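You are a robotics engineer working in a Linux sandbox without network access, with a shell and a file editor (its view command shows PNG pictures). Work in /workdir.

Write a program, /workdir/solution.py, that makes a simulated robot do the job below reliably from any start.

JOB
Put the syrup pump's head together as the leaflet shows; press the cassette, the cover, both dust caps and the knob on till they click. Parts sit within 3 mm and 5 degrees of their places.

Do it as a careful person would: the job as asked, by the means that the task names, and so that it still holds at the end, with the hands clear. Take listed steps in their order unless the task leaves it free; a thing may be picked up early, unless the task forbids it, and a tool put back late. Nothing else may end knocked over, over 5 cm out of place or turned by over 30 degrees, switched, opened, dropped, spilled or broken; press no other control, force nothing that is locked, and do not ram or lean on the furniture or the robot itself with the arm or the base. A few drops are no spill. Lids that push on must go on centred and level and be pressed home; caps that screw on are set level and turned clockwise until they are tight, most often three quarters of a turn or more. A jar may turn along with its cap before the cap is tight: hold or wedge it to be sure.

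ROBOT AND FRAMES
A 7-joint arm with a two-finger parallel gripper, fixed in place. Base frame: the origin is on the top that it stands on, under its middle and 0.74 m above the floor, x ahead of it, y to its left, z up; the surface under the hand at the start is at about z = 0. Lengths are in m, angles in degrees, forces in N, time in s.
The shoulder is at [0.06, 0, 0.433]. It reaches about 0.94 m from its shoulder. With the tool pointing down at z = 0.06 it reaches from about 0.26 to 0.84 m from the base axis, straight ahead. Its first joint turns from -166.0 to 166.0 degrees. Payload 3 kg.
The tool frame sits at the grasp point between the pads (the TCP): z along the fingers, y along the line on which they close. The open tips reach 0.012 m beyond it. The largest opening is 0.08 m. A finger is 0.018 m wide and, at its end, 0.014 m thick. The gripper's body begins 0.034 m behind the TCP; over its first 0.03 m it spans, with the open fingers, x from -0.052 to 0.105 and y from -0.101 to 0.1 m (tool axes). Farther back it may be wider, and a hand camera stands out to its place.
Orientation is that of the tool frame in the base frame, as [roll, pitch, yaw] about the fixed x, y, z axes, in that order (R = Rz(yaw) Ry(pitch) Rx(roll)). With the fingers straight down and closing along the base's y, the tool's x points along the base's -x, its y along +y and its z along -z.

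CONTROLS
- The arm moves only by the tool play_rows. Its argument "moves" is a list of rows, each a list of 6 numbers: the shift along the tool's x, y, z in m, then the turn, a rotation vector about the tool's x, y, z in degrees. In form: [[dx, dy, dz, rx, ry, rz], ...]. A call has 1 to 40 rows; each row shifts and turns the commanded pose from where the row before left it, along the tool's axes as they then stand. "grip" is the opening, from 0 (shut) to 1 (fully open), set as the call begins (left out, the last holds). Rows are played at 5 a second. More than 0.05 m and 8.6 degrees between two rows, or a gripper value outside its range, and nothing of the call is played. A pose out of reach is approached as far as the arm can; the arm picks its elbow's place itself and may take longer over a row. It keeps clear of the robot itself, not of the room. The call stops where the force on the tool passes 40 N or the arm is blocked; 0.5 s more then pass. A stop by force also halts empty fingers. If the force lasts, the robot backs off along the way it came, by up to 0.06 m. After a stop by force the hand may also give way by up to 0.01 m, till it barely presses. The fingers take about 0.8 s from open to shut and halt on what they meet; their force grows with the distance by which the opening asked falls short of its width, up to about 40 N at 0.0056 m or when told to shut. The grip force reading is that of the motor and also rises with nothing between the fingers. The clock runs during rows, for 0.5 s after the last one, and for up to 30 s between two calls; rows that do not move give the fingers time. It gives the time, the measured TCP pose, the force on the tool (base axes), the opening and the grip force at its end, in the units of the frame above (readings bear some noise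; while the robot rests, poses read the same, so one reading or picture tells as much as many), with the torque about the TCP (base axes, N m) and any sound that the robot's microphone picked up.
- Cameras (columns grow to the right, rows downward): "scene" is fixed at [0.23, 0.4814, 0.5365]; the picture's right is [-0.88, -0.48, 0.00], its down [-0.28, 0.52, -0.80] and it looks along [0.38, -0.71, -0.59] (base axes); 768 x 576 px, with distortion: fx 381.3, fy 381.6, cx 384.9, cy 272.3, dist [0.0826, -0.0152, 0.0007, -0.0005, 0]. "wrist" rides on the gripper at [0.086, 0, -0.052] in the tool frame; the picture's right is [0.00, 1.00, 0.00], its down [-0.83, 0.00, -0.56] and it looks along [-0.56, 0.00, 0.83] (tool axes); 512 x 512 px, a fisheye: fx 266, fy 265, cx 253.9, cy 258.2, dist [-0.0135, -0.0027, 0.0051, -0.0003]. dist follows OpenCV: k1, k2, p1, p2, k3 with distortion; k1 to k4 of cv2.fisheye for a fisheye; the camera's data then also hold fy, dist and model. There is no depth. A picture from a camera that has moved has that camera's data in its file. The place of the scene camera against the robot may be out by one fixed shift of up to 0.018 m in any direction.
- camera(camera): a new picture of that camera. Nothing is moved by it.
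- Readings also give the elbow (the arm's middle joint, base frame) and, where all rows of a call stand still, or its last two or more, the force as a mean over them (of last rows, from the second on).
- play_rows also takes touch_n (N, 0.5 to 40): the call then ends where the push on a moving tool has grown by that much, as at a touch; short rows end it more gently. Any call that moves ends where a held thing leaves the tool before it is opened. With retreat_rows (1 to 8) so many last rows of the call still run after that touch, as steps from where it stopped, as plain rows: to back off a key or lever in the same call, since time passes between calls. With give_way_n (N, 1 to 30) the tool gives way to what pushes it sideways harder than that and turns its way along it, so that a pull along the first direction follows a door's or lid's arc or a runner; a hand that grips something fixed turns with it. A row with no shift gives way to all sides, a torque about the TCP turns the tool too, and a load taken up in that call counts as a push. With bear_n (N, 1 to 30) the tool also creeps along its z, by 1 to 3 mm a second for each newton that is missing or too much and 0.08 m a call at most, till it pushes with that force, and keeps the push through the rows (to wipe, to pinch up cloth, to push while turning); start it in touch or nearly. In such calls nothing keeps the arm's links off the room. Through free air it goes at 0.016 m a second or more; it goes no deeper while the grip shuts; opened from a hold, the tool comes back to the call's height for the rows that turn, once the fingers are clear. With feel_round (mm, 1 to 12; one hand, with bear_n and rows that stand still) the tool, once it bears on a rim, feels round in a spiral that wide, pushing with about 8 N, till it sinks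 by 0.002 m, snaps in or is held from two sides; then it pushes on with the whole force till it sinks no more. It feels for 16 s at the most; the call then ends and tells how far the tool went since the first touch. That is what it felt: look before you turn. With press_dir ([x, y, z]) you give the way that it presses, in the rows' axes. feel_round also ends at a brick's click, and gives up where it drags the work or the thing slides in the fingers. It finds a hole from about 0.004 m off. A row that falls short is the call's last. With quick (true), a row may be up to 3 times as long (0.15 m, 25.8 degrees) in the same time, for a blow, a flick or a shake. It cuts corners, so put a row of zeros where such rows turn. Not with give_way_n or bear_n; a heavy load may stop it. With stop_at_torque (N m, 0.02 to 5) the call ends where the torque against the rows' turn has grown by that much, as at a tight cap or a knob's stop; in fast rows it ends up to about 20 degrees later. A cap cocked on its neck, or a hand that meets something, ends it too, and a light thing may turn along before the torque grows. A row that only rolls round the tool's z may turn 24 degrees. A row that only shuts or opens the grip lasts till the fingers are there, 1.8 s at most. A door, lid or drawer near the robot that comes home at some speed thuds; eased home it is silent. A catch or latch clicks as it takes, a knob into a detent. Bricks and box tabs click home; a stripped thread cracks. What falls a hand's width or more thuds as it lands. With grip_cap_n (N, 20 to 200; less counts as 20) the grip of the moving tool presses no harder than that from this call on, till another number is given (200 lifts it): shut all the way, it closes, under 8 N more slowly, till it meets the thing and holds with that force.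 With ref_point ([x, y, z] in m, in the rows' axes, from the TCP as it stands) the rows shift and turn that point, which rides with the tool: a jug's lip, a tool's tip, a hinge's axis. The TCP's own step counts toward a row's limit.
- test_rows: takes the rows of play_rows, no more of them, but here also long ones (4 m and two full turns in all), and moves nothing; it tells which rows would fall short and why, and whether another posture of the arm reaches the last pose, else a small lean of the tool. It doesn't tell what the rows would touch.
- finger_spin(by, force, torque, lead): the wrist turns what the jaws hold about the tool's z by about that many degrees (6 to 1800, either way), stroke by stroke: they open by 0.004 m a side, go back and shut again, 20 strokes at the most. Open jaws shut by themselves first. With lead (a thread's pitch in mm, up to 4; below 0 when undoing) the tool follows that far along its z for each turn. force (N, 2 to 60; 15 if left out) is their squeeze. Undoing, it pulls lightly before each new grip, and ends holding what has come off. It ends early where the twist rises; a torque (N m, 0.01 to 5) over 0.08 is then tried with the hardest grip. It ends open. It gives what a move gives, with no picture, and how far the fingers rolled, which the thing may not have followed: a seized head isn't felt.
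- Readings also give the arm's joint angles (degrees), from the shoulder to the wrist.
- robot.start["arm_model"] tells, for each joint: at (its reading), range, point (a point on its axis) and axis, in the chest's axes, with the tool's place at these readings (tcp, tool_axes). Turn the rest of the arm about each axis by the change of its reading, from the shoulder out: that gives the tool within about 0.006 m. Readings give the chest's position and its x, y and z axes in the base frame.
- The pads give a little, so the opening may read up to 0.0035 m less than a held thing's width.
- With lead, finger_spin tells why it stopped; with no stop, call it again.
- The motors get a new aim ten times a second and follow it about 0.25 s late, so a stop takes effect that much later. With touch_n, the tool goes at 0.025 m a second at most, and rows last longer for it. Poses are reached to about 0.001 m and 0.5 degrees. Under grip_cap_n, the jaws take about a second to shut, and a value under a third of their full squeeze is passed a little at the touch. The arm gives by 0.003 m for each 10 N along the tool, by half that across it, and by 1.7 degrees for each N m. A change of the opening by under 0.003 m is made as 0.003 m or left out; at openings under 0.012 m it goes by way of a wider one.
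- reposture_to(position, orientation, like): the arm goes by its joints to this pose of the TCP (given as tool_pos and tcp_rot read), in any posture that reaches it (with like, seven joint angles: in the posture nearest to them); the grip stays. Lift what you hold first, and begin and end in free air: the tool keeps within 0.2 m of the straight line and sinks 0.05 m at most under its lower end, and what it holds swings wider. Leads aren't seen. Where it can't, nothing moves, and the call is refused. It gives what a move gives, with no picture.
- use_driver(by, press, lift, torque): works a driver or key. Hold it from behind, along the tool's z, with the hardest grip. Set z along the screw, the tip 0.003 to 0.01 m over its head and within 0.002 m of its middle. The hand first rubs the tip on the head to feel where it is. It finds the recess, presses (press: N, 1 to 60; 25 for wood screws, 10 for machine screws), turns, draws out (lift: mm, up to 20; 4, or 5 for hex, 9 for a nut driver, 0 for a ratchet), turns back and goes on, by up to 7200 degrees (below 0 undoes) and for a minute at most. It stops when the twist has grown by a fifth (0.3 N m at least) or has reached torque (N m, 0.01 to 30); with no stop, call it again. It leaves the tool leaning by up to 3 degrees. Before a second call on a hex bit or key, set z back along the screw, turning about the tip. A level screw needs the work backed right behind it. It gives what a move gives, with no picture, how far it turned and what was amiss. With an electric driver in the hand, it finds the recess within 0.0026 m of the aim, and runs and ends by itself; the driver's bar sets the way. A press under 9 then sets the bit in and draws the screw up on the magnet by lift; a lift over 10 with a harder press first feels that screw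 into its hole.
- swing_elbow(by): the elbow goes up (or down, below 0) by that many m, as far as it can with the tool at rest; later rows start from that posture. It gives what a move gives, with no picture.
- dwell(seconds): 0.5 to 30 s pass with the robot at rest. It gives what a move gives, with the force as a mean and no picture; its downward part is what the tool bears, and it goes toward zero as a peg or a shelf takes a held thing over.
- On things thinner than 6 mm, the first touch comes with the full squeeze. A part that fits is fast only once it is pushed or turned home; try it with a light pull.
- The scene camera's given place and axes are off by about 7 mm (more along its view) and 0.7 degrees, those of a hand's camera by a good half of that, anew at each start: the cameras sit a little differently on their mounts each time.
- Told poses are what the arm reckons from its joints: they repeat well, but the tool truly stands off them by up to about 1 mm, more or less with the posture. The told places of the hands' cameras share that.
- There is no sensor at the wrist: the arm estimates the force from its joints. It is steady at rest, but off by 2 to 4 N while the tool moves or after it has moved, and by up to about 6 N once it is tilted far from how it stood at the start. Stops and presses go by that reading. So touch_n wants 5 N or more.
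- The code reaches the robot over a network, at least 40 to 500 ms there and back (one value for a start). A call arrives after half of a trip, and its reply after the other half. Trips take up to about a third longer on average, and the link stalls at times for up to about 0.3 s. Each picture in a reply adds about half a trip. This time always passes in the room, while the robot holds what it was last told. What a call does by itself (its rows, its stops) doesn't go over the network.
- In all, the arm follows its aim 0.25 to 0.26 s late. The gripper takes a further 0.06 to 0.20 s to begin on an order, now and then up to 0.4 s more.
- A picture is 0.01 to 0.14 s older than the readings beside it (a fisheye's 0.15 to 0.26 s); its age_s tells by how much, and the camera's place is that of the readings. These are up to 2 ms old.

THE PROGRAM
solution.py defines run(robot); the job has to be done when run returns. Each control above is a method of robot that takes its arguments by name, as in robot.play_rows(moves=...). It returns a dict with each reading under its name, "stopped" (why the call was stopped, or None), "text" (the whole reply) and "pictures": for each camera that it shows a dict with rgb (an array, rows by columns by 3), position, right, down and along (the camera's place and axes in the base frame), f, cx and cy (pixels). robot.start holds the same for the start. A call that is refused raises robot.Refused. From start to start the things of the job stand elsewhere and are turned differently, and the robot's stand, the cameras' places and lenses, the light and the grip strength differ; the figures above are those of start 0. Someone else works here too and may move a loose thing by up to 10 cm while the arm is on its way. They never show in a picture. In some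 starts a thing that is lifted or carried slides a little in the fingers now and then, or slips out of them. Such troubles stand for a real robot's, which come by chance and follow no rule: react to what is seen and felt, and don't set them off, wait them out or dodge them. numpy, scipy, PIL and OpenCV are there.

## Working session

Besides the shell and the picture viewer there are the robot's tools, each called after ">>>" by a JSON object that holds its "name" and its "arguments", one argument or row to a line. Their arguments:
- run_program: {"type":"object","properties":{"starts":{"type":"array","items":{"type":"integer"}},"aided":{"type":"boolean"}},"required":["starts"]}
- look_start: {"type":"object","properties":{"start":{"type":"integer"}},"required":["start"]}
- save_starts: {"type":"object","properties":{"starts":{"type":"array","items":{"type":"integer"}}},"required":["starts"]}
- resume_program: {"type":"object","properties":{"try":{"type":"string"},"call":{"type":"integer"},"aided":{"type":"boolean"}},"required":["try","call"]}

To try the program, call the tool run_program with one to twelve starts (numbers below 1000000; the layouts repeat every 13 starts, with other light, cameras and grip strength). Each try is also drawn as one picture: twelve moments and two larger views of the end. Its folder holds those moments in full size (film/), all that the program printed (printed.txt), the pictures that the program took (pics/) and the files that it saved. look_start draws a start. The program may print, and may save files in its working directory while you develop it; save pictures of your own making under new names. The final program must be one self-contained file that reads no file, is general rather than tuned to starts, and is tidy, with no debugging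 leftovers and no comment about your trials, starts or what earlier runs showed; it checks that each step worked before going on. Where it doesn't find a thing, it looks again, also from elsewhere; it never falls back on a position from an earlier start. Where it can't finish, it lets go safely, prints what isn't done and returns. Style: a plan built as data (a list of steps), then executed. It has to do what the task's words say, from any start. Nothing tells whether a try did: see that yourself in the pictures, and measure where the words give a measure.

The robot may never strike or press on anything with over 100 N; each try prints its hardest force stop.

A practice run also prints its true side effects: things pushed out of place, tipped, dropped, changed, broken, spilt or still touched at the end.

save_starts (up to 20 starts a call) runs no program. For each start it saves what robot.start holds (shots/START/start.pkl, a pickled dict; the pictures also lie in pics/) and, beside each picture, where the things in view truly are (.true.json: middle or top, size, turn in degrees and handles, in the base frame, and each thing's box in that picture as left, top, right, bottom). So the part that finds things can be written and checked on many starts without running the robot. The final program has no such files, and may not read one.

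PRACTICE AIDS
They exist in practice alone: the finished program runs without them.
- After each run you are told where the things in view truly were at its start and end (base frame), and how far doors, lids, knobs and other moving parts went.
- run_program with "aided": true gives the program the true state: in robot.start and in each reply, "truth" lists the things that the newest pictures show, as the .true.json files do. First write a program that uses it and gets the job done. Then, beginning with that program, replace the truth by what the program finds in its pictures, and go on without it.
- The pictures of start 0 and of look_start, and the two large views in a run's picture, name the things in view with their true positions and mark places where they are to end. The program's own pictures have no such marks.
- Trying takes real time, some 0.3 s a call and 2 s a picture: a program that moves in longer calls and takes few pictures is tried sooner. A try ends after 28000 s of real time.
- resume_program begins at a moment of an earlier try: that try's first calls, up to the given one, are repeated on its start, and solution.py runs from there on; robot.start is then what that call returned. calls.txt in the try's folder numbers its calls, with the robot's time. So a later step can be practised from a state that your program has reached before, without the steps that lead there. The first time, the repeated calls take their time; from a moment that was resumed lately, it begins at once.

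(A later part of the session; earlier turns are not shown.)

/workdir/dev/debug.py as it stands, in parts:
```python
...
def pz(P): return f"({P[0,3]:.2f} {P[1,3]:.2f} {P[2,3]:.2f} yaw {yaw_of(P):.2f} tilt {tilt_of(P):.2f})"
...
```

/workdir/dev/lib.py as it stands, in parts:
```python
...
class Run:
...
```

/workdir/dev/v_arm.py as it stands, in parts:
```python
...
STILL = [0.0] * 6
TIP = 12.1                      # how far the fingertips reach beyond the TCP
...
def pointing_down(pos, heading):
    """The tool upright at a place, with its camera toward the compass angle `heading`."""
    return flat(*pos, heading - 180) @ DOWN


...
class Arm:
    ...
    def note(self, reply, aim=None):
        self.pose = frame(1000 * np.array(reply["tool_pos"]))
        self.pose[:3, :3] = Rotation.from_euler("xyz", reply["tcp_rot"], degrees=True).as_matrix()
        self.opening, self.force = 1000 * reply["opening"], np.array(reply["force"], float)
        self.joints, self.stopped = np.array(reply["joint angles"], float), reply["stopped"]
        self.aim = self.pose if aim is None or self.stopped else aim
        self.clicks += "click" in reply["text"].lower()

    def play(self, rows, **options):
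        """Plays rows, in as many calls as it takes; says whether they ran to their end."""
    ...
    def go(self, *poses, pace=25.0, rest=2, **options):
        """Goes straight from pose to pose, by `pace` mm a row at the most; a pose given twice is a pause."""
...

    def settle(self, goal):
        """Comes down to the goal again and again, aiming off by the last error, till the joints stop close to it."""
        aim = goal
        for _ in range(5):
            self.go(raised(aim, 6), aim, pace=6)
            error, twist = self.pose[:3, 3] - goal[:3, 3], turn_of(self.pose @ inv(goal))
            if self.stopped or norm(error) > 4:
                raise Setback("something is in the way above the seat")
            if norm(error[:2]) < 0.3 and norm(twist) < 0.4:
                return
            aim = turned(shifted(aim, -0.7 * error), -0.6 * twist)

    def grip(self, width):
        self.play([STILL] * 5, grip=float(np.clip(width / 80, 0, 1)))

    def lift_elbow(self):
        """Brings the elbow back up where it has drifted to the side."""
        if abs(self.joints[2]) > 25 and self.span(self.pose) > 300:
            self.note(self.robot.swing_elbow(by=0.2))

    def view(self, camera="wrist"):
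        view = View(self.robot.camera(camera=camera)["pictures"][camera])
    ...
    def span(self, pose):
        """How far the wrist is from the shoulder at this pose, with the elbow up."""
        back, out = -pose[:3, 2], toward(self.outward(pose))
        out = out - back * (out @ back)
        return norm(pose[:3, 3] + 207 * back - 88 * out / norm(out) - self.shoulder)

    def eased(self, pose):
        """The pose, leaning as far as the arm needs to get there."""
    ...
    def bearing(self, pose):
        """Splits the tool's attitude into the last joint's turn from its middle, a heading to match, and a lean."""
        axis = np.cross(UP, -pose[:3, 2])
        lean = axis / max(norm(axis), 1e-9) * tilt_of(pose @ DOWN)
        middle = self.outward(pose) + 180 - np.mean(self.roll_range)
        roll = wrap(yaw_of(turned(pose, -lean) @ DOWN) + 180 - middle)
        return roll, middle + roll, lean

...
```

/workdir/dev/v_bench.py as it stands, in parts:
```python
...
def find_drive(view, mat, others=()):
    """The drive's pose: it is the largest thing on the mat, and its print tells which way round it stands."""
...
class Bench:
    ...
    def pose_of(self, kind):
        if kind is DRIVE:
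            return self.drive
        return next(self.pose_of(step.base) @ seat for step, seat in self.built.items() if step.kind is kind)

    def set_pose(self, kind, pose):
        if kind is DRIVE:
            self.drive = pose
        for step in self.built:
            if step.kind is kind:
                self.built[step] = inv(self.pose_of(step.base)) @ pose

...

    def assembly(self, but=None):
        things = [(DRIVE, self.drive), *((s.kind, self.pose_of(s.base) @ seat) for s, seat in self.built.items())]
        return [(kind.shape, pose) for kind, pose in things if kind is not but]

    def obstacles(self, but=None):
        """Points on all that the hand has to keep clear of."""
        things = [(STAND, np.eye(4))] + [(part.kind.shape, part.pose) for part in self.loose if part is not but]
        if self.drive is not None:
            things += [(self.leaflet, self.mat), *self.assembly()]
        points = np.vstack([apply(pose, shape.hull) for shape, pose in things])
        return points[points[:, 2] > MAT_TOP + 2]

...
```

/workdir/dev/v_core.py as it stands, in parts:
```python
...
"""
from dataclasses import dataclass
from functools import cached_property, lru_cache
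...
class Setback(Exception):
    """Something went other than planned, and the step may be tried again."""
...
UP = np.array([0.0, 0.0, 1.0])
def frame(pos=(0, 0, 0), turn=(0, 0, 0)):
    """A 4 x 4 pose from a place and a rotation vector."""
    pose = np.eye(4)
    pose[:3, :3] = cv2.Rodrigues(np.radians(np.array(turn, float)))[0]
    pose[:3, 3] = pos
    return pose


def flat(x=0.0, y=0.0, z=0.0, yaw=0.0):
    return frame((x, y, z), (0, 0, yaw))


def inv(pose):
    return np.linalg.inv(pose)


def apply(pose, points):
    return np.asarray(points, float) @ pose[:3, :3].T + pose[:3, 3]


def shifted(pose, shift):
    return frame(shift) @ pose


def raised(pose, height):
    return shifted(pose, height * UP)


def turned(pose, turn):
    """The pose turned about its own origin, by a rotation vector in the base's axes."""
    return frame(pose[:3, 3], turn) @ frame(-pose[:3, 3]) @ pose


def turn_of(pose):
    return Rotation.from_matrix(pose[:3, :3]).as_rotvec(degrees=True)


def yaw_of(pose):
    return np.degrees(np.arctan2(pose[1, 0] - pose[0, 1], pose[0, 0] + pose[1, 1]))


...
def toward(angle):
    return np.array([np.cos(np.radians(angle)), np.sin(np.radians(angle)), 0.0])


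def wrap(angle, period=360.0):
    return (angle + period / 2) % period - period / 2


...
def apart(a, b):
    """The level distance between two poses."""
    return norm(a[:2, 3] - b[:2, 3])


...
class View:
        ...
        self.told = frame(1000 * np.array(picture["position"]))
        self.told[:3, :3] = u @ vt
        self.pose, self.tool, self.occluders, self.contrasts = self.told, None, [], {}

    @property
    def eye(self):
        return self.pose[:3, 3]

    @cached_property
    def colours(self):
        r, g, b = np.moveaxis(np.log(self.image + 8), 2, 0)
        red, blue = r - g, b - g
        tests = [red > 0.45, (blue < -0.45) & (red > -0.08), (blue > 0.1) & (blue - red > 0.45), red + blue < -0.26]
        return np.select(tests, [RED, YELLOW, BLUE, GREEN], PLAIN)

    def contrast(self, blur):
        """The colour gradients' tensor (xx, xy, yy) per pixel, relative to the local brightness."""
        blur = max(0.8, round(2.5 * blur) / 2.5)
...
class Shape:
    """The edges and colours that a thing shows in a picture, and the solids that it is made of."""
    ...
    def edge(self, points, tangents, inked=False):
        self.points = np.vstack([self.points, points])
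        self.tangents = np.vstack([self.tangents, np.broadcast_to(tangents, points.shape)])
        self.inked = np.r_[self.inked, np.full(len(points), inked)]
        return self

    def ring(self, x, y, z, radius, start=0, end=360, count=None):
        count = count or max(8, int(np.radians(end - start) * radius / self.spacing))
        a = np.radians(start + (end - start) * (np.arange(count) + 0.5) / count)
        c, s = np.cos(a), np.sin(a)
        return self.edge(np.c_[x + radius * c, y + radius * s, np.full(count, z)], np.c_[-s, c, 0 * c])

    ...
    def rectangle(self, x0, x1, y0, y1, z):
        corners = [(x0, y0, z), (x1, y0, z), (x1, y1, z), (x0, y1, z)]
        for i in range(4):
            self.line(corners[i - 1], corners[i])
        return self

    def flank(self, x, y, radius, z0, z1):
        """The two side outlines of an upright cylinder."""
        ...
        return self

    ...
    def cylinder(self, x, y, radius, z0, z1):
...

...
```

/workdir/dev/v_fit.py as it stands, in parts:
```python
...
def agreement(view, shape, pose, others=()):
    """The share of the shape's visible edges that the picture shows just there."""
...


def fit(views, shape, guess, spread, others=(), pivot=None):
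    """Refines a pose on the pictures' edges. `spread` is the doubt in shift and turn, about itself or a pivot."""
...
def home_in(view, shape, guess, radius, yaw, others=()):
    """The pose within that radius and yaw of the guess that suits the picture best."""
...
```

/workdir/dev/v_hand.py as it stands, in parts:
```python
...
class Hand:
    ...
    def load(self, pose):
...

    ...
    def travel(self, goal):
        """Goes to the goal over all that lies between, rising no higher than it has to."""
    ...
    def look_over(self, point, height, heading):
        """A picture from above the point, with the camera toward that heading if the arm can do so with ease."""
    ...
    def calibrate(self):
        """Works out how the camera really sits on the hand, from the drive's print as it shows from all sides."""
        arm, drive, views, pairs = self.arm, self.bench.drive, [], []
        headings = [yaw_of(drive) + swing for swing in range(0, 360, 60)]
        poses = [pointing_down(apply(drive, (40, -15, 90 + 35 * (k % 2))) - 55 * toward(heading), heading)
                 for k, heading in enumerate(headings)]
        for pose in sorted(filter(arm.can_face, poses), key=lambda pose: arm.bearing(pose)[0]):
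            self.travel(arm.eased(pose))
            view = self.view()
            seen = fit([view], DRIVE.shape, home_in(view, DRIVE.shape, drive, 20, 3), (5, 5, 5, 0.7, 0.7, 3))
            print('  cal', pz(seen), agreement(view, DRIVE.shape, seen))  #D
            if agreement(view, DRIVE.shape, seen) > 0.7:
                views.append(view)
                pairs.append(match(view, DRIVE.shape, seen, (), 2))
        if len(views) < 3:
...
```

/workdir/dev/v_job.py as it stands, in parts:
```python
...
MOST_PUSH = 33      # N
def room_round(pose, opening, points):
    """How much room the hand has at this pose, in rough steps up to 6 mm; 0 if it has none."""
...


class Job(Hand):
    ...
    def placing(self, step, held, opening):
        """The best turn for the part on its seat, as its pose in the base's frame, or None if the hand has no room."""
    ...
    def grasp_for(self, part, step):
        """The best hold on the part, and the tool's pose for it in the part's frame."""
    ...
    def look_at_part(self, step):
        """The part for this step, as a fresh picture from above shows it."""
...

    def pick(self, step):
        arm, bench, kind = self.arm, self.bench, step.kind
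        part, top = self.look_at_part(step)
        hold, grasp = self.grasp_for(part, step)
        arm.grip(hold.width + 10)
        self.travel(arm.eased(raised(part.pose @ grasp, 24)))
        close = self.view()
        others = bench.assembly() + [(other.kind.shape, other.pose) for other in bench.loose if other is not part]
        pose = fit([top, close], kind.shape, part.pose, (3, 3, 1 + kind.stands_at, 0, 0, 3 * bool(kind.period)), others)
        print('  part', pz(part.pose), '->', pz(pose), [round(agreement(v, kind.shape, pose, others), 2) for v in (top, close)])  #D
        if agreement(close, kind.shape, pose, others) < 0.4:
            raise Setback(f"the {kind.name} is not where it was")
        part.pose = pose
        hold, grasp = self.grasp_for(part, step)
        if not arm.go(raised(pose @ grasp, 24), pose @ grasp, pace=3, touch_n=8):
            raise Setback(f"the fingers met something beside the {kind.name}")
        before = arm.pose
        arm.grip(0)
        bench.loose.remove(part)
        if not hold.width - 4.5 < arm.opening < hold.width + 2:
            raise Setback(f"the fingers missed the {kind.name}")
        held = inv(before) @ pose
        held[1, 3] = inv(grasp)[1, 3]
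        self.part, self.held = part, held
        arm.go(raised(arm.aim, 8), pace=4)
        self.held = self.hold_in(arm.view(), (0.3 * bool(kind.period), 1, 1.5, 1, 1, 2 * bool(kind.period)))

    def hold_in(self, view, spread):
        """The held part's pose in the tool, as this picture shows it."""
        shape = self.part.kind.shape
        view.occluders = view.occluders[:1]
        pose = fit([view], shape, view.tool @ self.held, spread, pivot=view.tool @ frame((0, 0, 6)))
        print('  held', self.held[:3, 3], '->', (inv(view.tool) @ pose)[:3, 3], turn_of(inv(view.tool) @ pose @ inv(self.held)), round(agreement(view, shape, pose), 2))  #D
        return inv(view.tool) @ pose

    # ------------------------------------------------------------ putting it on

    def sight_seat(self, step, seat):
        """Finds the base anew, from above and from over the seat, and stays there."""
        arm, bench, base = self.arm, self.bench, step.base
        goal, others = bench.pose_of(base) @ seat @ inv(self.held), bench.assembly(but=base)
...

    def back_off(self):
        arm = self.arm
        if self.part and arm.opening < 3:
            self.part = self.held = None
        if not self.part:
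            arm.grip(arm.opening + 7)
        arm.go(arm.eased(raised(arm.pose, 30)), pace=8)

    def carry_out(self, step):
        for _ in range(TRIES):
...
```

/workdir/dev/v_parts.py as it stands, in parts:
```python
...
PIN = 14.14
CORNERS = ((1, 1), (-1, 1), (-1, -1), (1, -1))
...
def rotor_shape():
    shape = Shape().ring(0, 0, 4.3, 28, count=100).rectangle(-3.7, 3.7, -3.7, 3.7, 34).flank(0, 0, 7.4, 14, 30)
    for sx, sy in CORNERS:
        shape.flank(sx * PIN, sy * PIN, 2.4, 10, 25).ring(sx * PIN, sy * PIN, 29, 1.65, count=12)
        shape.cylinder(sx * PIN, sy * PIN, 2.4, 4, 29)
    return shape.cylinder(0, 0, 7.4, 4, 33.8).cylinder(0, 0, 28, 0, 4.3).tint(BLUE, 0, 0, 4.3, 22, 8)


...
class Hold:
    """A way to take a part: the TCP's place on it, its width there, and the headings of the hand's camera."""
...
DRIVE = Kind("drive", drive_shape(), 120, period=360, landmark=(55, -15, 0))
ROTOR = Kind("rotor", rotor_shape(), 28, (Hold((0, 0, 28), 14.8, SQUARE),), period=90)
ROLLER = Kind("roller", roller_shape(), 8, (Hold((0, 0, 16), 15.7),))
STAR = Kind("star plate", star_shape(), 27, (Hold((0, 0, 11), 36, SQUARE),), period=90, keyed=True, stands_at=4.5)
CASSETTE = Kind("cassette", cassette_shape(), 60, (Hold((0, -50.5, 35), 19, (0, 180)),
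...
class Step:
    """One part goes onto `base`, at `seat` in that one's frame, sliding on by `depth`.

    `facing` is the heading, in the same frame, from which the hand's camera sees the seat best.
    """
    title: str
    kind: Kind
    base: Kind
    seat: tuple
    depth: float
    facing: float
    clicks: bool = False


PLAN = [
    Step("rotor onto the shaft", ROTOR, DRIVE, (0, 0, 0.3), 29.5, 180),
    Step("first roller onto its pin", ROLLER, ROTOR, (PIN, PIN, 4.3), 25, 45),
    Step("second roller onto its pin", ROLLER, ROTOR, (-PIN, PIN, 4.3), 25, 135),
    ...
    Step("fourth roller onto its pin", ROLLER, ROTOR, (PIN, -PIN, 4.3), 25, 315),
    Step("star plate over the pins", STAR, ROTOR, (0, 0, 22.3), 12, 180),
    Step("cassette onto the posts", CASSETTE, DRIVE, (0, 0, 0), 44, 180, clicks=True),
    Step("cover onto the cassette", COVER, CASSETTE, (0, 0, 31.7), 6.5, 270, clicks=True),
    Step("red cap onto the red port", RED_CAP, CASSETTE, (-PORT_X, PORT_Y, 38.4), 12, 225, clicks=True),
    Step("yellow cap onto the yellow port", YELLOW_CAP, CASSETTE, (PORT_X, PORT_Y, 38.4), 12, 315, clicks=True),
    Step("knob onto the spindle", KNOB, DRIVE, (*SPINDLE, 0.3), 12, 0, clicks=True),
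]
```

View /workdir/m1.png

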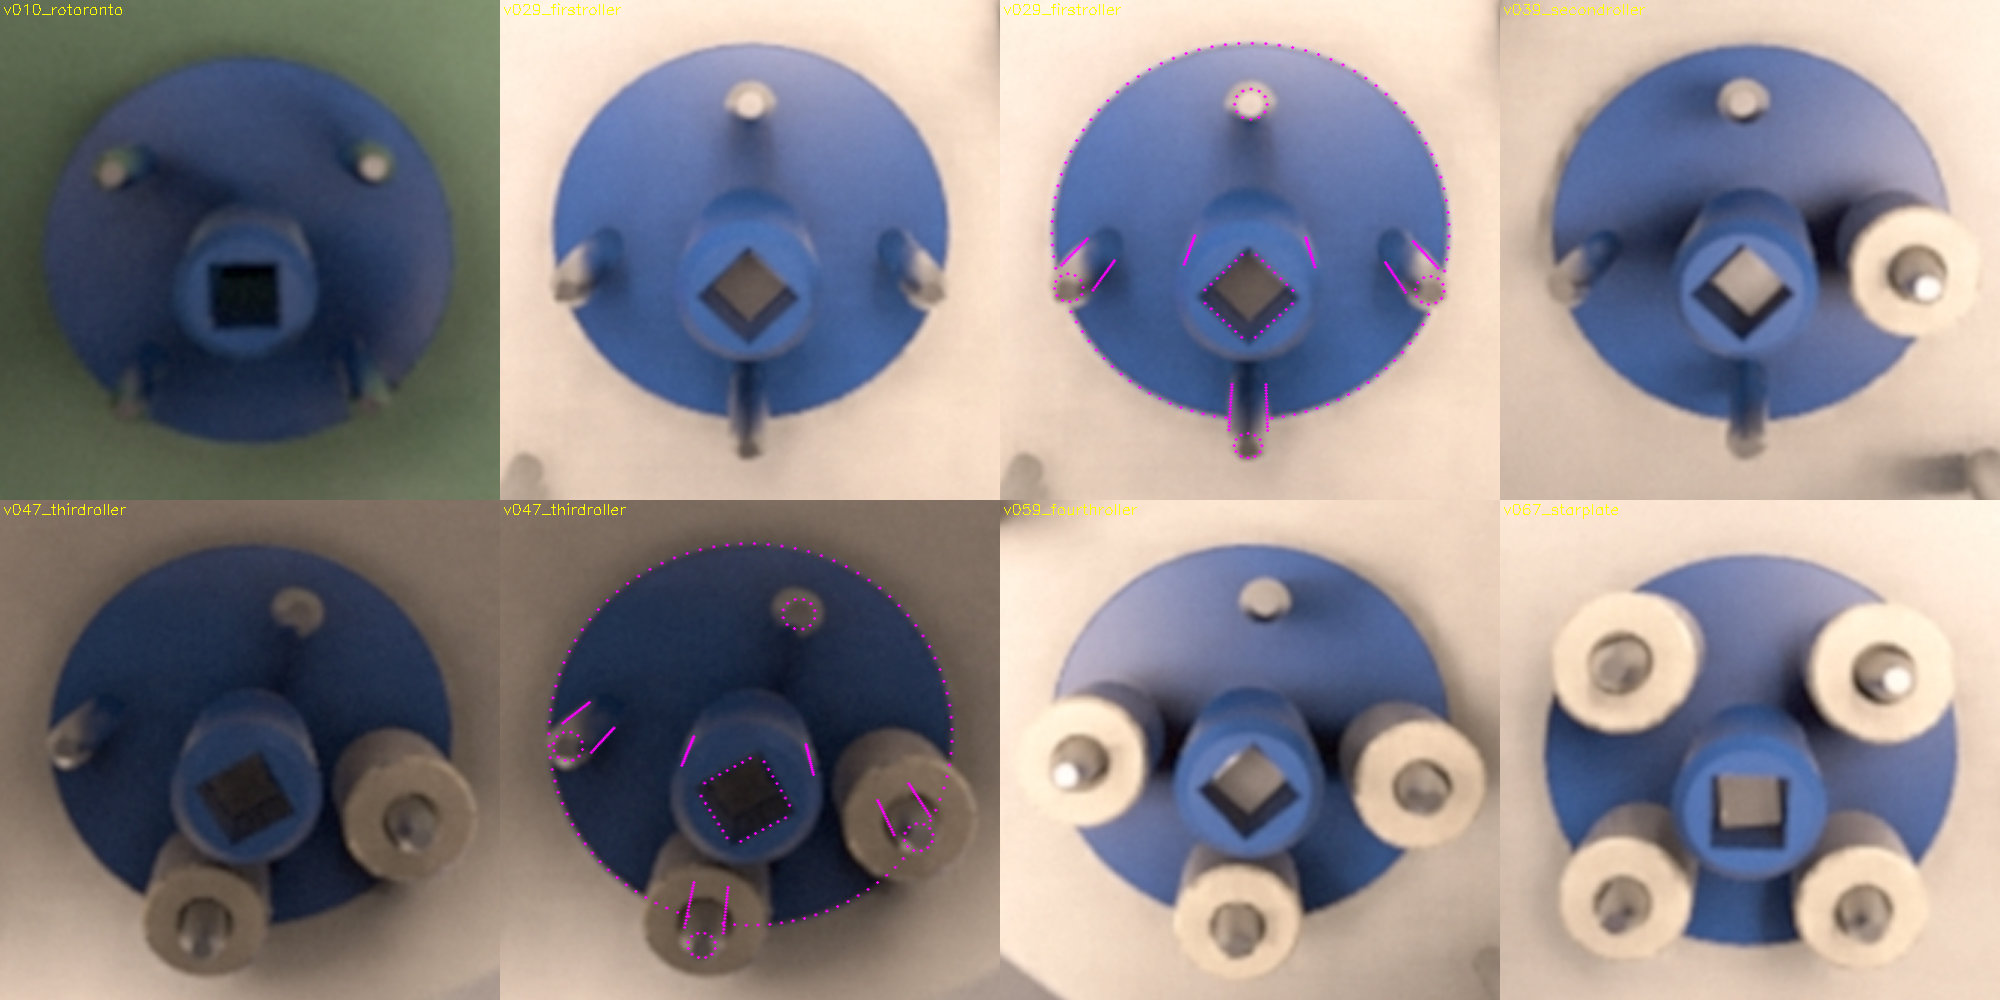

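```bash
cd /workdir/dev; cat > t.py <<'E'
from lib import *
R=Run('/workdir/runs/008_start5')
def mk(outer=1,inner=0,fl=(10,25),sq=1,rollers=0,r=2.45,z=27):
    s=Shape().ring(0,0,4.3,28,count=100).flank(0,0,7.4,14,30)
    if sq: s.rectangle(-3.7,3.7,-3.7,3.7,34)
    for k,(sx,sy) in enumerate(CORNERS):
        if k<rollers: s.ring(sx*PIN,sy*PIN,23,7.85,count=30).cylinder(sx*PIN,sy*PIN,7.85,5,23); s.cylinder(sx*PIN,sy*PIN,2.4,4,27); continue
        if fl: s.flank(sx*PIN,sy*PIN,2.4,*fl)
        if inner: s.ring(sx*PIN,sy*PIN,29,1.65,count=12)
        if outer: s.ring(sx*PIN,sy*PIN,z,r,count=20)
        s.cylinder(sx*PIN,sy*PIN,2.4,4,z).cylinder(sx*PIN,sy*PIN,1.7,z,29)
    return s.cylinder(0,0,7.4,4,33.8).cylinder(0,0,28,0,4.3)
V={'old':dict(outer=0,inner=1),'outer':{},'nofl':dict(fl=None),'hi':dict(fl=(19,26)),'both':dict(inner=1),'nosq':dict(sq=0),'roll':dict(rollers=1),'rollhi':dict(rollers=1,fl=(19,26))}
print(' '*12,*[f'{k:>13}' for k in V])
for i,n in ((10,0),(11,0),(17,0),(29,0),(30,0),(33,1),(39,1),(40,1),(43,2),(47,2),(48,2),(51,3),(59,3),(60,3),(63,4),(67,4),(68,4)):
    v=R[i]; d=pickle.load(open(R.f[i],'rb')); t=[t for t in d['truth'] if t['name']=='pump rotor'][0]
    if d['state']['part']: v.occluders.append(([k for k in (ROLLER,STAR) if k.name==d['state']['part']][0].shape,v.tool@d['state']['held']))
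    out=[]
    for k,o in V.items():
        o=dict(o); o['rollers']=n*o.get('rollers',0); s=mk(**o); ys=[]
        for dy in (-2,2):
            g=flat(t['centre'][0]*1000-0.7,t['centre'][1]*1000,t['centre'][2]*1000-17,t['yaw']+dy)
            oth=[] if o['rollers'] else [(ROLLER.shape,g@flat(sx*PIN,sy*PIN,5)) for sx,sy in CORNERS[:n]]
            P=fit([v],s,g,(2,2,0.5,0,0,5),oth); ys.append(wrap(yaw_of(P)-t['yaw']))
        out.append(f'{ys[0]:4.1f}{ys[1]:5.1f}/{agreement(v,s,P,oth)*100:2.0f} ')
    print(f'{i:3d} {t["yaw"]:6.0f}  ',*out)
E
python3 t.py
```

```text
                       old         outer          nofl            hi          both          nosq          roll        rollhi
 10    179    0.8  0.8/72   0.3  0.8/66  -1.0  2.2/65  -0.0  1.0/68   0.2  0.7/64  -0.2  0.6/63   0.3  0.8/66  -0.0  1.0/68 
 11    179   -0.6 -0.6/85  -0.5 -0.5/86  -0.1 -0.1/87  -0.3 -0.3/89  -0.5 -0.5/82  -0.5 -0.5/84  -0.5 -0.5/86  -0.3 -0.3/89 
 17    178   -0.2 -0.2/79  -0.2 -0.2/77  -0.8 -0.7/78  -0.4 -0.4/82  -0.3 -0.3/76  -0.2 -0.2/67  -0.2 -0.2/77  -0.4 -0.4/82 
 29    178   -1.6  0.9/69  -1.1  0.4/67  -0.5 -0.3/76  -0.6 -0.2/73  -1.1  0.6/65  -1.1  0.3/64  -1.1  0.4/67  -0.6 -0.2/73 
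 30    178   -0.3 -0.3/72  -0.3 -0.3/73  -0.5  0.2/73  -0.5 -0.4/74  -0.3 -0.3/71  -0.3 -0.3/73  -0.3 -0.3/73  -0.5 -0.4/74 
 33    179   -2.1  1.7/70  -0.3 -0.2/72  -0.4 -0.4/73  -0.3 -0.2/72  -0.2  0.3/68  -0.3 -0.2/66  -0.1 -0.1/71  -0.3 -0.2/71 
 39    179   -1.4 -0.9/68  -0.7 -0.6/72  -0.5 -0.2/69  -0.6 -0.4/70  -0.8 -0.4/66  -0.8 -0.7/73  -0.5 -0.5/74  -0.4 -0.4/74 
 40    179   -1.4 -1.3/71  -1.3 -1.2/71  -1.1 -0.8/60  -1.3 -1.2/66  -1.3 -1.2/69  -1.3 -1.2/71  -1.4 -1.4/76  -1.5 -1.4/71 
 43    178   -1.0 -0.3/70  -0.6 -0.5/70  -0.8 -0.6/70  -0.7 -0.6/70  -0.7 -0.6/68  -0.7 -0.7/74  -0.2 -0.2/72  -0.2 -0.2/72 
 47    178   -1.9  0.6/64  -0.8 -0.7/73  -0.6  0.2/66  -0.6 -0.4/71  -1.3  0.3/60  -0.9 -0.7/69  -0.9 -0.8/74  -0.8 -0.6/74 
 48    178   -0.0  0.0/82  -1.3  0.1/77  -3.4  0.2/78  -3.7  0.3/81  -0.1  0.0/80  -1.3  0.1/77   0.2  0.2/80  -0.1  0.3/84 
 51    172   -0.3 -0.2/78  -0.2 -0.1/83  -0.3  0.2/80  -0.2 -0.1/83  -0.2 -0.2/76  -0.3 -0.2/82   0.2  0.4/75   0.2  0.4/75 
 59    172   -0.9  1.0/61  -0.2 -0.1/67  -0.3 -0.1/66  -0.3 -0.1/67  -0.5  0.0/62  -0.8  0.0/65  -0.1 -0.1/74  -0.1 -0.1/74 
 60    172   -1.1 -1.1/69  -1.2 -1.1/67  -1.3 -1.0/63  -1.2 -1.2/70  -1.1 -1.0/64  -1.2 -1.1/67  -0.4 -0.3/72  -0.4 -0.3/71 
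 63    172   -1.1 -0.9/65  -0.8 -0.7/64  -0.7 -0.6/65  -0.8 -0.7/67  -0.8 -0.8/65  -0.7 -0.6/64  -0.8 -0.7/68  -0.8 -0.7/68 
 67    172   -1.1  2.8/59  -1.8  2.2/56  -1.5  2.0/57  -2.0  2.2/56  -1.7  2.5/53  -2.5  2.3/50  -0.5 -0.5/80  -0.5 -0.5/80 
 68    172   -5.0  1.6/59  -1.9  0.1/63  -1.4  0.0/63  -2.0  0.2/63  -4.5  0.3/60   0.2  2.0/60  -0.4 -0.3/63  -0.4 -0.3/63 
```

```bash
cd /workdir/dev; python3 - <<'E'
s=open('v_core.py').read()
s=s.replace('''    @cached_property
    def hull(self):''','''    def carrying(self, riders):
        """This shape together with round things, each given as (shape, place), that sit on it."""
        whole = copy.deepcopy(self)
        for shape, (dx, dy, dz) in riders:
            whole.edge(shape.points + (dx, dy, dz), shape.tangents)
            whole.flanks += [(x + dx, y + dy, r, z0 + dz, z1 + dz) for x, y, r, z0, z1 in shape.flanks]
            whole.cylinders += [(x + dx, y + dy, r, z0 + dz, z1 + dz) for x, y, r, z0, z1 in shape.cylinders]
        return whole

    @cached_property
    def hull(self):''')
s=s.replace("from dataclasses import","import copy\nfrom dataclasses import")
open('v_core.py','w').write(s)

s=open('v_parts.py').read()
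s=s.replace('''        shape.flank(sx * PIN, sy * PIN, 2.4, 10, 25).ring(sx * PIN, sy * PIN, 29, 1.65, count=12)
        shape.cylinder(sx * PIN, sy * PIN, 2.4, 4, 29)''','''        shape.flank(sx * PIN, sy * PIN, 2.4, 16, 26).ring(sx * PIN, sy * PIN, 27, 2.45, count=20)
        shape.cylinder(sx * PIN, sy * PIN, 2.4, 4, 27).cylinder(sx * PIN, sy * PIN, 1.7, 27, 29)''')
s=s.replace("PIN, 4.3), 25","PIN, 5), 24").replace("(0, 0, 0.3), 29.5, 180","(0, 0, 1.5), 28, 180").replace("(0, 0, 22.3), 12, 180","(0, 0, 23), 11, 180")
s=s.replace("Hold((0, 0, 11), 36","Hold((0, 0, 11.5), 36")
s=s.replace('''    clicks: bool = False
''','''    press: Hold = None
''')
s=s.replace('''    `facing` is the heading, in the same frame, from which the hand's camera sees the seat best.
''','''    `facing` is the heading, in the same frame, from which the hand's camera sees the seat best.
    `press` is where the fingertips then push till the part clicks.
''')
s=s.replace("44, 180, clicks=True","44, 180, Hold((0, 0, 38), 66, (90, 270))").replace("6.5, 270, clicks=True","6.5, 270, Hold((0, 0, 25.6), 0)")
s=s.replace("225, clicks=True","225, Hold((0, 0, 16.8), 0)").replace("315, clicks=True","315, Hold((0, 0, 16.8), 0)").replace("12, 0, clicks=True","12, 0, Hold((0, 0, 18.3), 0)")
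open('v_parts.py','w').write(s)

s=open('v_arm.py').read()
s=s.replace('''self.clicks += "click" in reply["text"].lower()''','''self.clicks += len(re.findall("heard.*(snap|click)", reply["text"]))''')
s=s.replace('''    def settle(self, goal):
        """Comes down to the goal again and again, aiming off by the last error, till the joints stop close to it."""
        aim = goal
''','''    def allowing(self, goal):
        """Where to aim for a goal nearby, given how far the arm now stands off its aim."""
        return shifted(goal, self.aim[:3, 3] - self.pose[:3, 3])

    def settle(self, goal):
        """Comes down to the goal again and again, aiming off by the last error, till the joints stop close to it."""
        aim = self.allowing(goal)
''')
s=s.replace('''    def grip(self''','''    def bear_down(self, unloaded, most, done):
        """Pushes straight down, harder and harder, till `done()` or that many newtons; then takes the load off."""
        for _ in range(25):
            load = self.force - unloaded
            if done() or load[2] > most:
                break
            sideways = np.clip(load[:2] / 10, -0.6, 0.6)
            if not self.go(shifted(self.aim, (*sideways, -1.5))):
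                break
        self.go(shifted(self.aim, self.pose[:3, 3] - self.aim[:3, 3]))
        return done()

    def grip(self''')
s=s.replace('''    def lift_elbow(self):
        """Brings the elbow back up where it has drifted to the side."""
        if abs(self.joints[2]) > 25 and self.span(self.pose) > 300:
            self.note(self.robot.swing_elbow(by=0.2))

''','')
open('v_arm.py','w').write(s)
s=open('v_core.py').read()
s=s.replace("import copy\n","import copy\nimport re\n")
open('v_core.py','w').write(s)

s=open('v_bench.py').read()
s=s.replace('''    def assembly(self, but=None):
        things = [(DRIVE, self.drive), *((s.kind, self.pose_of(s.base) @ seat) for s, seat in self.built.items())]
        return [(kind.shape, pose) for kind, pose in things if kind is not but]
''','''    def assembly(self):
        return [(DRIVE.shape, self.drive)] + [(step.kind.shape, self.pose_of(step.base) @ seat)
                                              for step, seat in self.built.items()]

    def model_of(self, kind):
        """A built part's shape together with the round parts on it, and the rest of the assembly."""
        riders = [step for step in self.built if step.base is kind and not step.kind.period]
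        merged = [kind.shape] + [step.kind.shape for step in riders]
        return (kind.shape.carrying([(step.kind.shape, step.seat) for step in riders]),
                [thing for thing in self.assembly() if thing[0] not in merged])
''')
open('v_bench.py','w').write(s)

s=open('v_hand.py').read()
s=s.replace('''        headings = [yaw_of(drive) + swing for swing in range(0, 360, 60)]
        poses = [pointing_down(apply(drive, (40, -15, 90 + 35 * (k % 2))) - 55 * toward(heading), heading)
                 for k, heading in enumerate(headings)]
''','''        poses = [drive @ flat(45, -15, 0, swing) @ pointing_down(place, 0)
                 for swing in SQUARE for place in ((-75, -55, 90), (-30, 55, 110))]
''')
open('v_hand.py','w').write(s)

s=open('v_job.py').read()
a=s.index("    def pick(self"); b=s.index("    def back_off")
s=s[:a]+'''    def pick(self, step):
        arm, bench, kind = self.arm, self.bench, step.kind
        part, top = self.look_at_part(step)
        hold, grasp = self.grasp_for(part, step)
        arm.grip(hold.width + 10)
        self.travel(arm.eased(raised(part.pose @ grasp, 24)))
        close = self.view()
        others = bench.assembly() + [(other.kind.shape, other.pose) for other in bench.loose if other is not part]
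        doubt = (2, 2, 1 + kind.stands_at, 0, 0, 3 * bool(kind.period))
        pose = fit([top, close], kind.shape, part.pose, doubt, others)
        alone = fit([close], kind.shape, pose, (1, 1, 0, 0, 0, 0), others)
        print('  part', pz(part.pose), '->', pz(pose), (alone - pose)[:2, 3], [round(agreement(v, kind.shape, p, others), 2) for v, p in ((top, pose), (close, pose), (close, alone))])  #D
        if agreement(close, kind.shape, alone, others) < 0.4 or apart(alone, pose) > 1.5:
            raise Setback(f"the {kind.name} is not where it was")
        part.pose = pose
        hold, grasp = self.grasp_for(part, step)
        goal = arm.allowing(pose @ grasp)
        if not arm.go(raised(goal, 24), goal, pace=3, touch_n=8):
            raise Setback(f"the fingers met something beside the {kind.name}")
        held = inv(arm.pose) @ pose
        arm.grip(0)
        bench.loose.remove(part)
        if not hold.width - 4.5 < arm.opening < hold.width + 2:
            raise Setback(f"the fingers missed the {kind.name}")
        held[1, 3] = inv(grasp)[1, 3]
        self.part, self.held = part, held
        arm.go(raised(arm.aim, 8), pace=4)
        self.held = self.hold_in(arm.view())

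    def hold_in(self, view):
        """The held part's pose in the tool, as this picture shows it."""
        kind = self.part.kind
        doubt = (0.5, 1, 1.5, 1, 1, 2) if kind.period else (0, 1, 1.5, 0, 0, 0)
        view.occluders = view.occluders[:1]
        pose = fit([view], kind.shape, view.tool @ self.held, doubt, pivot=view.tool @ frame((0, 0, 6)))
        print('  held', self.held[:3, 3], '->', (inv(view.tool) @ pose)[:3, 3], turn_of(inv(view.tool) @ pose @ inv(self.held)), round(agreement(view, kind.shape, pose), 2))  #D
        return inv(view.tool) @ pose

    # ------------------------------------------------------------ putting it on

    def sight_seat(self, step, seat):
        """Finds the base anew, from above and from over the seat, and stays there."""
        arm, bench, base = self.arm, self.bench, step.base
        (shape, others), pose = bench.model_of(base), bench.pose_of(base)
        top = self.look_over(apply(pose, base.landmark), 60, arm.bearing(pose @ seat @ inv(self.held))[1])
        pose = home_in(top, shape, pose, 3, 8 if base is ROTOR else 1, others)
        print('  base', pz(bench.pose_of(base)), '->', pz(pose), round(agreement(top, shape, pose, others), 2))  #D
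        if agreement(top, shape, pose, others) < 0.45:
            self.find_drive()
            raise Setback(f"the {base.name} is not where it was")
        self.travel(raised(pose @ seat @ inv(self.held), step.depth + 14))
        near = self.view()
        pose = fit([top, near], shape, pose, (2, 2, 1, 0, 0, 2), others)
        print('  base', pz(pose), [round(agreement(v, shape, pose, others), 2) for v in (top, near)])  #D
        bench.set_pose(base, pose)
        return near

    def place(self, step):
        arm, bench = self.arm, self.bench
        seat = self.placing(step, self.held, arm.opening)
        if seat is None:
            raise Setback("the hand has no room at the seat")
        self.held = self.hold_in(self.sight_seat(step, seat))
        goal = bench.pose_of(step.base) @ seat @ inv(self.held)
        arm.settle(raised(goal, step.depth + 2.5))
        unloaded = arm.force
        arm.view()  #D

        def gap():
            print('  gap', round(arm.pose[2, 3] - goal[2, 3], 2))  #D
            return arm.pose[2, 3] - goal[2, 3]

        arm.go(raised(arm.aim, -step.depth - 5), pace=1.5, touch_n=8)
        if gap() > step.depth - 2.5:
            arm.view()  #D
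            arm.play([STILL] * 10, bear_n=10, feel_round=3)
            arm.aim = arm.pose
        if not arm.bear_down(unloaded, 12, lambda: gap() < (3.2 if step.press else 2.2)):
            raise Setback(f"the {step.kind.name} doesn't slide on")
        arm.view()  #D
        if step.base is ROTOR and step.kind.period:
            self.square_rotor()
        self.release()
        bench.built[step] = seat
        arm.go(raised(arm.aim, 35), pace=8)

    def square_rotor(self):
        """The rotor has play on its shaft; turns it back to the middle by the held star plate."""
        arm, bench = self.arm, self.bench
        rotor = bench.pose_of(ROTOR)
        twist = wrap(yaw_of(bench.drive) - yaw_of(rotor), 90)
        if abs(twist) > 1.5:
            move = turned(rotor, (twist + 0.8 * np.sign(twist)) * UP) @ inv(rotor)
            arm.go(raised(arm.aim, 1), raised(move @ arm.aim, 1))
            bench.set_pose(ROTOR, turned(rotor, twist * UP))

    def release(self):
        self.arm.grip(self.arm.opening + 5.5)
        self.part = self.held = None

    def press(self, step):
        """Pushes on the part with the fingertips till it clicks."""
        arm, bench, spot = self.arm, self.bench, step.press
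        pose, points = bench.pose_of(step.kind), bench.obstacles()
        poses = [pose @ raised(pointing_down(spot.point, heading), TIP) for heading in spot.headings]
        poses = sorted(filter(arm.can_face, poses), key=lambda at: abs(arm.bearing(at)[1] - arm.bearing(arm.aim)[1]))
        touch = next((at for at in poses if room_round(raised(at, 2), spot.width, points)), None)
        if touch is None:
            raise Setback(f"the hand has no room to press the {step.kind.name}")
        arm.grip(spot.width)
        self.travel(raised(touch, 14))
        unloaded, clicks = arm.force, arm.clicks
        arm.go(arm.allowing(raised(touch, -2)), pace=1.5, touch_n=8)
        clicked = arm.bear_down(unloaded, MOST_PUSH, lambda: arm.clicks > clicks)
        print('  pressed', clicked, arm.pose[2, 3] - touch[2, 3])  #D
        arm.go(raised(arm.aim, 30), pace=8)
        if not clicked:
            raise Setback(f"the {step.kind.name} doesn't click")

    def confirm(self, step):
        bench, shape = self.bench, step.kind.shape
        seat = bench.pose_of(step.base) @ bench.built.pop(step)
        others = bench.assembly()
        view = self.view()
        pose = fit([view], shape, seat, (0.3, 0.3, 3, 0, 0, 2 * bool(step.kind.period)), others)
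        print('  seated', pz(inv(seat) @ pose), round(agreement(view, shape, pose, others), 2))  #D
        bench.built[step] = inv(bench.pose_of(step.base)) @ seat

'''+s[b:]
s=s.replace('''                if not self.part:
                    self.pick(step)
                self.place(step)
                return self.confirm(step)
''','''                if not self.part and step not in self.bench.built:
                    self.pick(step)
                if self.part:
                    self.place(step)
                    self.confirm(step)
                if step.press:
                    self.press(step)
                    self.confirm(step)
                return
''')
open('v_job.py','w').write(s)
E
python3 build.py
```

```text
1298 lines
```

>>> {"name": "run_program", "arguments": {
  "starts": [5,12],
  "aided": true
}}

```text
start 5: the program ran to its end; ended at 375 s after 102 calls; force stops 0; side effects: none; picture: runs/009_start5/film.png
truly, at the start (base frame, m): pump drive middle [0.499, -0.112, 0.063], turned 179.0 degrees; pump rotor middle [0.674, -0.115, 0.027], turned 179.0 degrees; pump roller middle [0.771, -0.007, 0.019], turned 89.0 degrees; pump roller middle [0.716, -0.006, 0.019], turned 89.0 degrees; pump roller middle [0.661, -0.005, 0.019], turned 89.0 degrees; pump roller middle [0.606, -0.004, 0.019], turned 89.0 degrees; star plate middle [0.769, -0.117, 0.021], turned 179.0 degrees; tube cassette middle [0.294, -0.111, 0.035], turned 179.0 degrees; clear pump cover middle [0.236, 0.027, 0.023], turned 89.0 degrees; red dust cap middle [0.326, 0.026, 0.019], turned 89.0 degrees; yellow dust cap middle [0.381, 0.025, 0.019], turned 89.0 degrees; speed knob middle [0.461, 0.023, 0.019], turned 89.0 degrees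; green parts board middle [0.5, -0.052, 0.01], turned 179.0 degrees
truly, at the end (base frame, m): pump drive middle [0.499, -0.112, 0.063], turned 179.0 degrees; pump rotor middle [0.521, -0.124, 0.091], turned 179.0 degrees; pump roller middle [0.771, -0.007, 0.019], turned 89.0 degrees; pump roller middle [0.716, -0.006, 0.019], turned 89.0 degrees; pump roller middle [0.661, -0.005, 0.019], turned 89.0 degrees; pump roller middle [0.606, -0.004, 0.019], turned 89.0 degrees; star plate middle [0.769, -0.117, 0.021], turned 179.0 degrees; tube cassette middle [0.294, -0.111, 0.035], turned 179.0 degrees; clear pump cover middle [0.236, 0.027, 0.023], turned 89.0 degrees; red dust cap middle [0.326, 0.026, 0.019], turned 89.0 degrees; yellow dust cap middle [0.381, 0.025, 0.019], turned 89.0 degrees; speed knob middle [0.461, 0.023, 0.019], turned 89.0 degrees; green parts board middle [0.5, -0.052, 0.01], turned 179.0 degrees
 it was
   . t326.2 p[ 588.1 -126.6  146.1] e[-0.4 -0.1 -0.6] r[ 0.   0.1 -0.5] F[ 1.7 -2.2  1. ] o34.0 J[-14, 29, 0, 127, -1, 24, -12]
   . t328.2 p[ 588.5 -126.2  175.5] e[ 0.4  0.4 -0.6] r[-0.1 -0.1 -0.5] F[-0.3 -1.4  0.4] o34.0 J[-14, 24, 0, 128, 0, 27, -11]
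== rotor onto the shaft
   . t332.7 p[ 691.8 -129.4  160.1] e[-0.3  0.4  0.1] r[-0.  -0.1 -0.4] F[-0.7 -0.6  2. ] o34.0 J[3, 40, -16, 104, 17, 38, 69]
   view 33
  loose [('cassette', 293, -119, 10, 1.68), ('cover', 235, 27, 9, 1.7), ('red cap', 325, 25, 10, 1.59), ('yellow cap', 380, 24, 10, 1.5), ('star plate', 768, -117, 17, 1.58), ('roller', 715, -6, 10, 1.64), ('roller', 660, -5, 10, 1.62), ('roller', 770, -7, 9, 1.64), ('roller', 605, -4, 10, 1.55), ('roller', 779, -128, 10, 1.08)]
   . t343.0 p[ 292.5 -120.6  159.7] e[ 0.3  2.3 -0.3] r[ 0.  -0.2 -0.1] F[-0.1 -1.8 -0.2] o34.0 J[1, 0, -29, 174, 0, 16, 64]
   view 34
  loose [('star plate', 768, -117, 17, 1.58), ('roller', 715, -6, 10, 1.64), ('roller', 660, -5, 10, 1.62), ('roller', 770, -7, 9, 1.64), ('roller', 605, -4, 10, 1.55), ('roller', 779, -128, 10, 1.08), ('cassette', 293, -119, 10, 1.7), ('cover', 235, 27, 9, 1.7), ('red cap', 325, 25, 10, 1.59), ('yellow cap', 380, 24, 10, 1.5)]
   . t354.1 p[ 692.  -129.8  160.1] e[-0.1  0.   0.1] r[ 0.  -0.  -0.5] F[-0.5  0.1  2.1] o34.0 J[4, 40, -16, 104, 17, 38, 69]
   view 35
  loose [('cassette', 293, -119, 10, 1.7), ('cover', 235, 27, 9, 1.7), ('red cap', 325, 25, 10, 1.59), ('yellow cap', 380, 24, 10, 1.5), ('rotor', 518, -125, 73, 1.43), ('star plate', 768, -117, 17, 1.64), ('roller', 715, -6, 10, 1.69), ('roller', 660, -5, 10, 1.57), ('roller', 770, -7, 9, 1.65), ('roller', 605, -4, 10, 1.55), ('roller', 779, -128, 9, 1.11)]
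   . t368.5 p[ 588.2 -126.1  145.5] e[-0.2  0.4 -0.7] r[-0.   0.  -0.4] F[ 0.6 -2.1 -0.2] o34.0 J[-14, 29, 1, 127, -1, 24, -11]
   view 36
rotor onto the shaft: the rotor is not where it was
   . t372.7 p[ 588.2 -126.1  145.5] e[-0.2  0.4 -0.7] r[-0.   0.  -0.4] F[ 0.5 -2.2 -0.3] o41.0 J[-14, 29, 1, 127, -1, 24, -11]
   . t374.7 p[ 588.5 -125.7  174.7] e[ 0.3  0.4 -0.8] r[-0.  -0.  -0.5] F[ 0.4 -1.8  1.1] o41.0 J[-14, 25, 1, 128, -1, 27, -11]
Stopped: gave up after 6 tries. Not done: rotor onto the shaft; first roller onto its pin; second roller onto its pin; third roller onto its pin; fourth roller onto its pin; star plate over the pins; cassette onto the posts; cover onto the cassette; red cap onto the red port; yellow cap onto the yellow port; knob onto the spindle

start 12: the program ran to its end; ended at 240 s after 117 calls; force stops 0; side effects: none; picture: runs/009_start12/film.png
truly, at the start (base frame, m): pump drive middle [0.453, -0.124, 0.063], turned 180.0 degrees; pump rotor middle [0.628, -0.125, 0.027], turned 180.0 degrees; pump roller middle [0.724, -0.015, 0.019], turned 90.0 degrees; pump roller middle [0.669, -0.015, 0.019], turned 90.0 degrees; pump roller middle [0.614, -0.015, 0.019], turned 90.0 degrees; pump roller middle [0.559, -0.014, 0.019], turned 90.0 degrees; star plate middle [0.723, -0.125, 0.021], turned 180.0 degrees; tube cassette middle [0.248, -0.125, 0.035], turned 180.0 degrees; clear pump cover middle [0.189, 0.013, 0.023], turned 90.0 degrees; red dust cap middle [0.279, 0.012, 0.019], turned 90.0 degrees; yellow dust cap middle [0.334, 0.012, 0.019], turned 90.0 degrees; speed knob middle [0.414, 0.011, 0.019], turned 90.0 degrees; green parts board middle [0.453, -0.064, 0.01], turned 180.0 degrees
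truly, at the end (base frame, m): pump drive middle [0.453, -0.124, 0.063], turned 180.0 degrees; pump rotor middle [0.475, -0.136, 0.091], turned 180.0 degrees; pump roller middle [0.461, -0.15, 0.088], turned 88.0 degrees; pump roller middle [0.669, -0.015, 0.019], turned 90.0 degrees; pump roller middle [0.489, -0.15, 0.088], turned 45.0 degrees; pump roller middle [0.559, -0.014, 0.019], turned 90.0 degrees; star plate middle [0.723, -0.125, 0.021], turned 180.0 degrees; tube cassette middle [0.248, -0.125, 0.035], turned 180.0 degrees; clear pump cover middle [0.189, 0.013, 0.023], turned 90.0 degrees; red dust cap middle [0.279, 0.012, 0.019], turned 90.0 degrees; yellow dust cap middle [0.334, 0.012, 0.019], turned 90.0 degrees; speed knob middle [0.414, 0.011, 0.019], turned 90.0 degrees; green parts board middle [0.453, -0.064, 0.01], turned 180.0 degrees; dosing pump leaflet middle [0.239, -0.352, 0.133], turned 175.0 degrees
5.6 11.6 23.8] r[ 0.2 -0.2 -5.1] F[-0.3  0.2 -0.4] o5.9 J[-84, 70, 68, 131, -89, 61, -207]
third roller onto its pin: the arm can't get there
   . t212.5 p[534.6 -70.5 116.8] e[-5.5 11.6 23.8] r[ 0.2 -0.2 -5.1] F[-0.6  0.2 -0.4] o12.9 J[-84, 70, 68, 131, -89, 61, -207]
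   . t214.9 p[530.1 -58.2 171.2] e[-4.5 12.3 24.4] r[-0.2 -0.2 -5.2] F[ 1.9  0.3 -0.9] o12.9 J[-88, 67, 76, 135, -83, 64, -201]
== third roller onto its pin
   . t217.1 p[534.7 -70.6 116.9] e[-5.4 11.5 23.9] r[ 0.   0.  -5.2] F[ 0.2 -1.1 -0.4] o12.9 J[-84, 71, 68, 131, -89, 61, -207]
third roller onto its pin: the arm can't get there
   . t218.8 p[534.7 -70.6 116.9] e[-5.4 11.5 23.9] r[ 0.   0.  -5.2] F[ 0.4 -1.2 -0.5] o20.1 J[-84, 71, 68, 131, -89, 61, -207]
   . t221.2 p[530.3 -58.4 170.8] e[-4.4 12.2 23.9] r[-0.1 -0.2 -5.1] F[ 0.2 -0.1 -1.3] o20.1 J[-88, 67, 76, 135, -83, 64, -201]
== third roller onto its pin
   . t223.4 p[534.7 -70.1 116.7] e[-5.4 12.  23.7] r[-0.1 -0.2 -5.4] F[-0.3  0.1  0.7] o20.1 J[-84, 71, 68, 131, -89, 61, -206]
third roller onto its pin: the arm can't get there
   . t225.2 p[534.7 -70.1 116.7] e[-5.4 12.  23.7] r[-0.1 -0.2 -5.4] F[-0.2  0.2  0.5] o27.1 J[-84, 71, 68, 131, -89, 61, -206]
   . t227.5 p[530.3 -58.4 171. ] e[-4.4 11.7 24.3] r[-0.1 -0.2 -5.2] F[ 2.  -0.8 -1.6] o27.1 J[-88, 67, 76, 135, -83, 64, -201]
== third roller onto its pin
   . t229.7 p[535.  -70.7 117.3] e[-5.1 11.4 24.3] r[-0.1  0.  -5.4] F[1.2 0.  0. ] o27.1 J[-84, 70, 68, 131, -89, 61, -206]
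third roller onto its pin: the arm can't get there
   . t231.5 p[535.  -70.8 117.3] e[-5.1 11.3 24.3] r[-0.1  0.  -5.4] F[1.  0.1 0. ] o34.0 J[-84, 70, 68, 131, -89, 61, -206]
   . t233.8 p[530.6 -58.8 172.2] e[-4.4 12.  24.9] r[-0.1 -0.2 -5.1] F[-1.2 -0.2 -1.1] o34.0 J[-88, 68, 76, 135, -83, 64, -201]
== third roller onto its pin
   . t236.0 p[535.1 -70.5 117.4] e[-5.  11.6 24.4] r[-0.2 -0.2 -5.1] F[0.2 0.  0.6] o34.0 J[-84, 71, 68, 131, -89, 61, -206]
third roller onto its pin: the arm can't get there
   . t237.8 p[535.  -70.5 117.4] e[-5.1 11.6 24.4] r[-0.2 -0.2 -5.1] F[ 0.2 -0.1  0.8] o40.9 J[-84, 71, 68, 131, -89, 61, -206]
   . t240.1 p[530.6 -58.7 171.2] e[-4.4 11.8 23.8] r[-0.1 -0.2 -5.1] F[ 1.3  0.9 -1.4] o40.9 J[-88, 67, 76, 135, -83, 64, -201]
Stopped: gave up after 6 tries. Not done: third roller onto its pin; fourth roller onto its pin; star plate over the pins; cassette onto the posts; cover onto the cassette; red cap onto the red port; yellow cap onto the yellow port; knob onto the spindle
```

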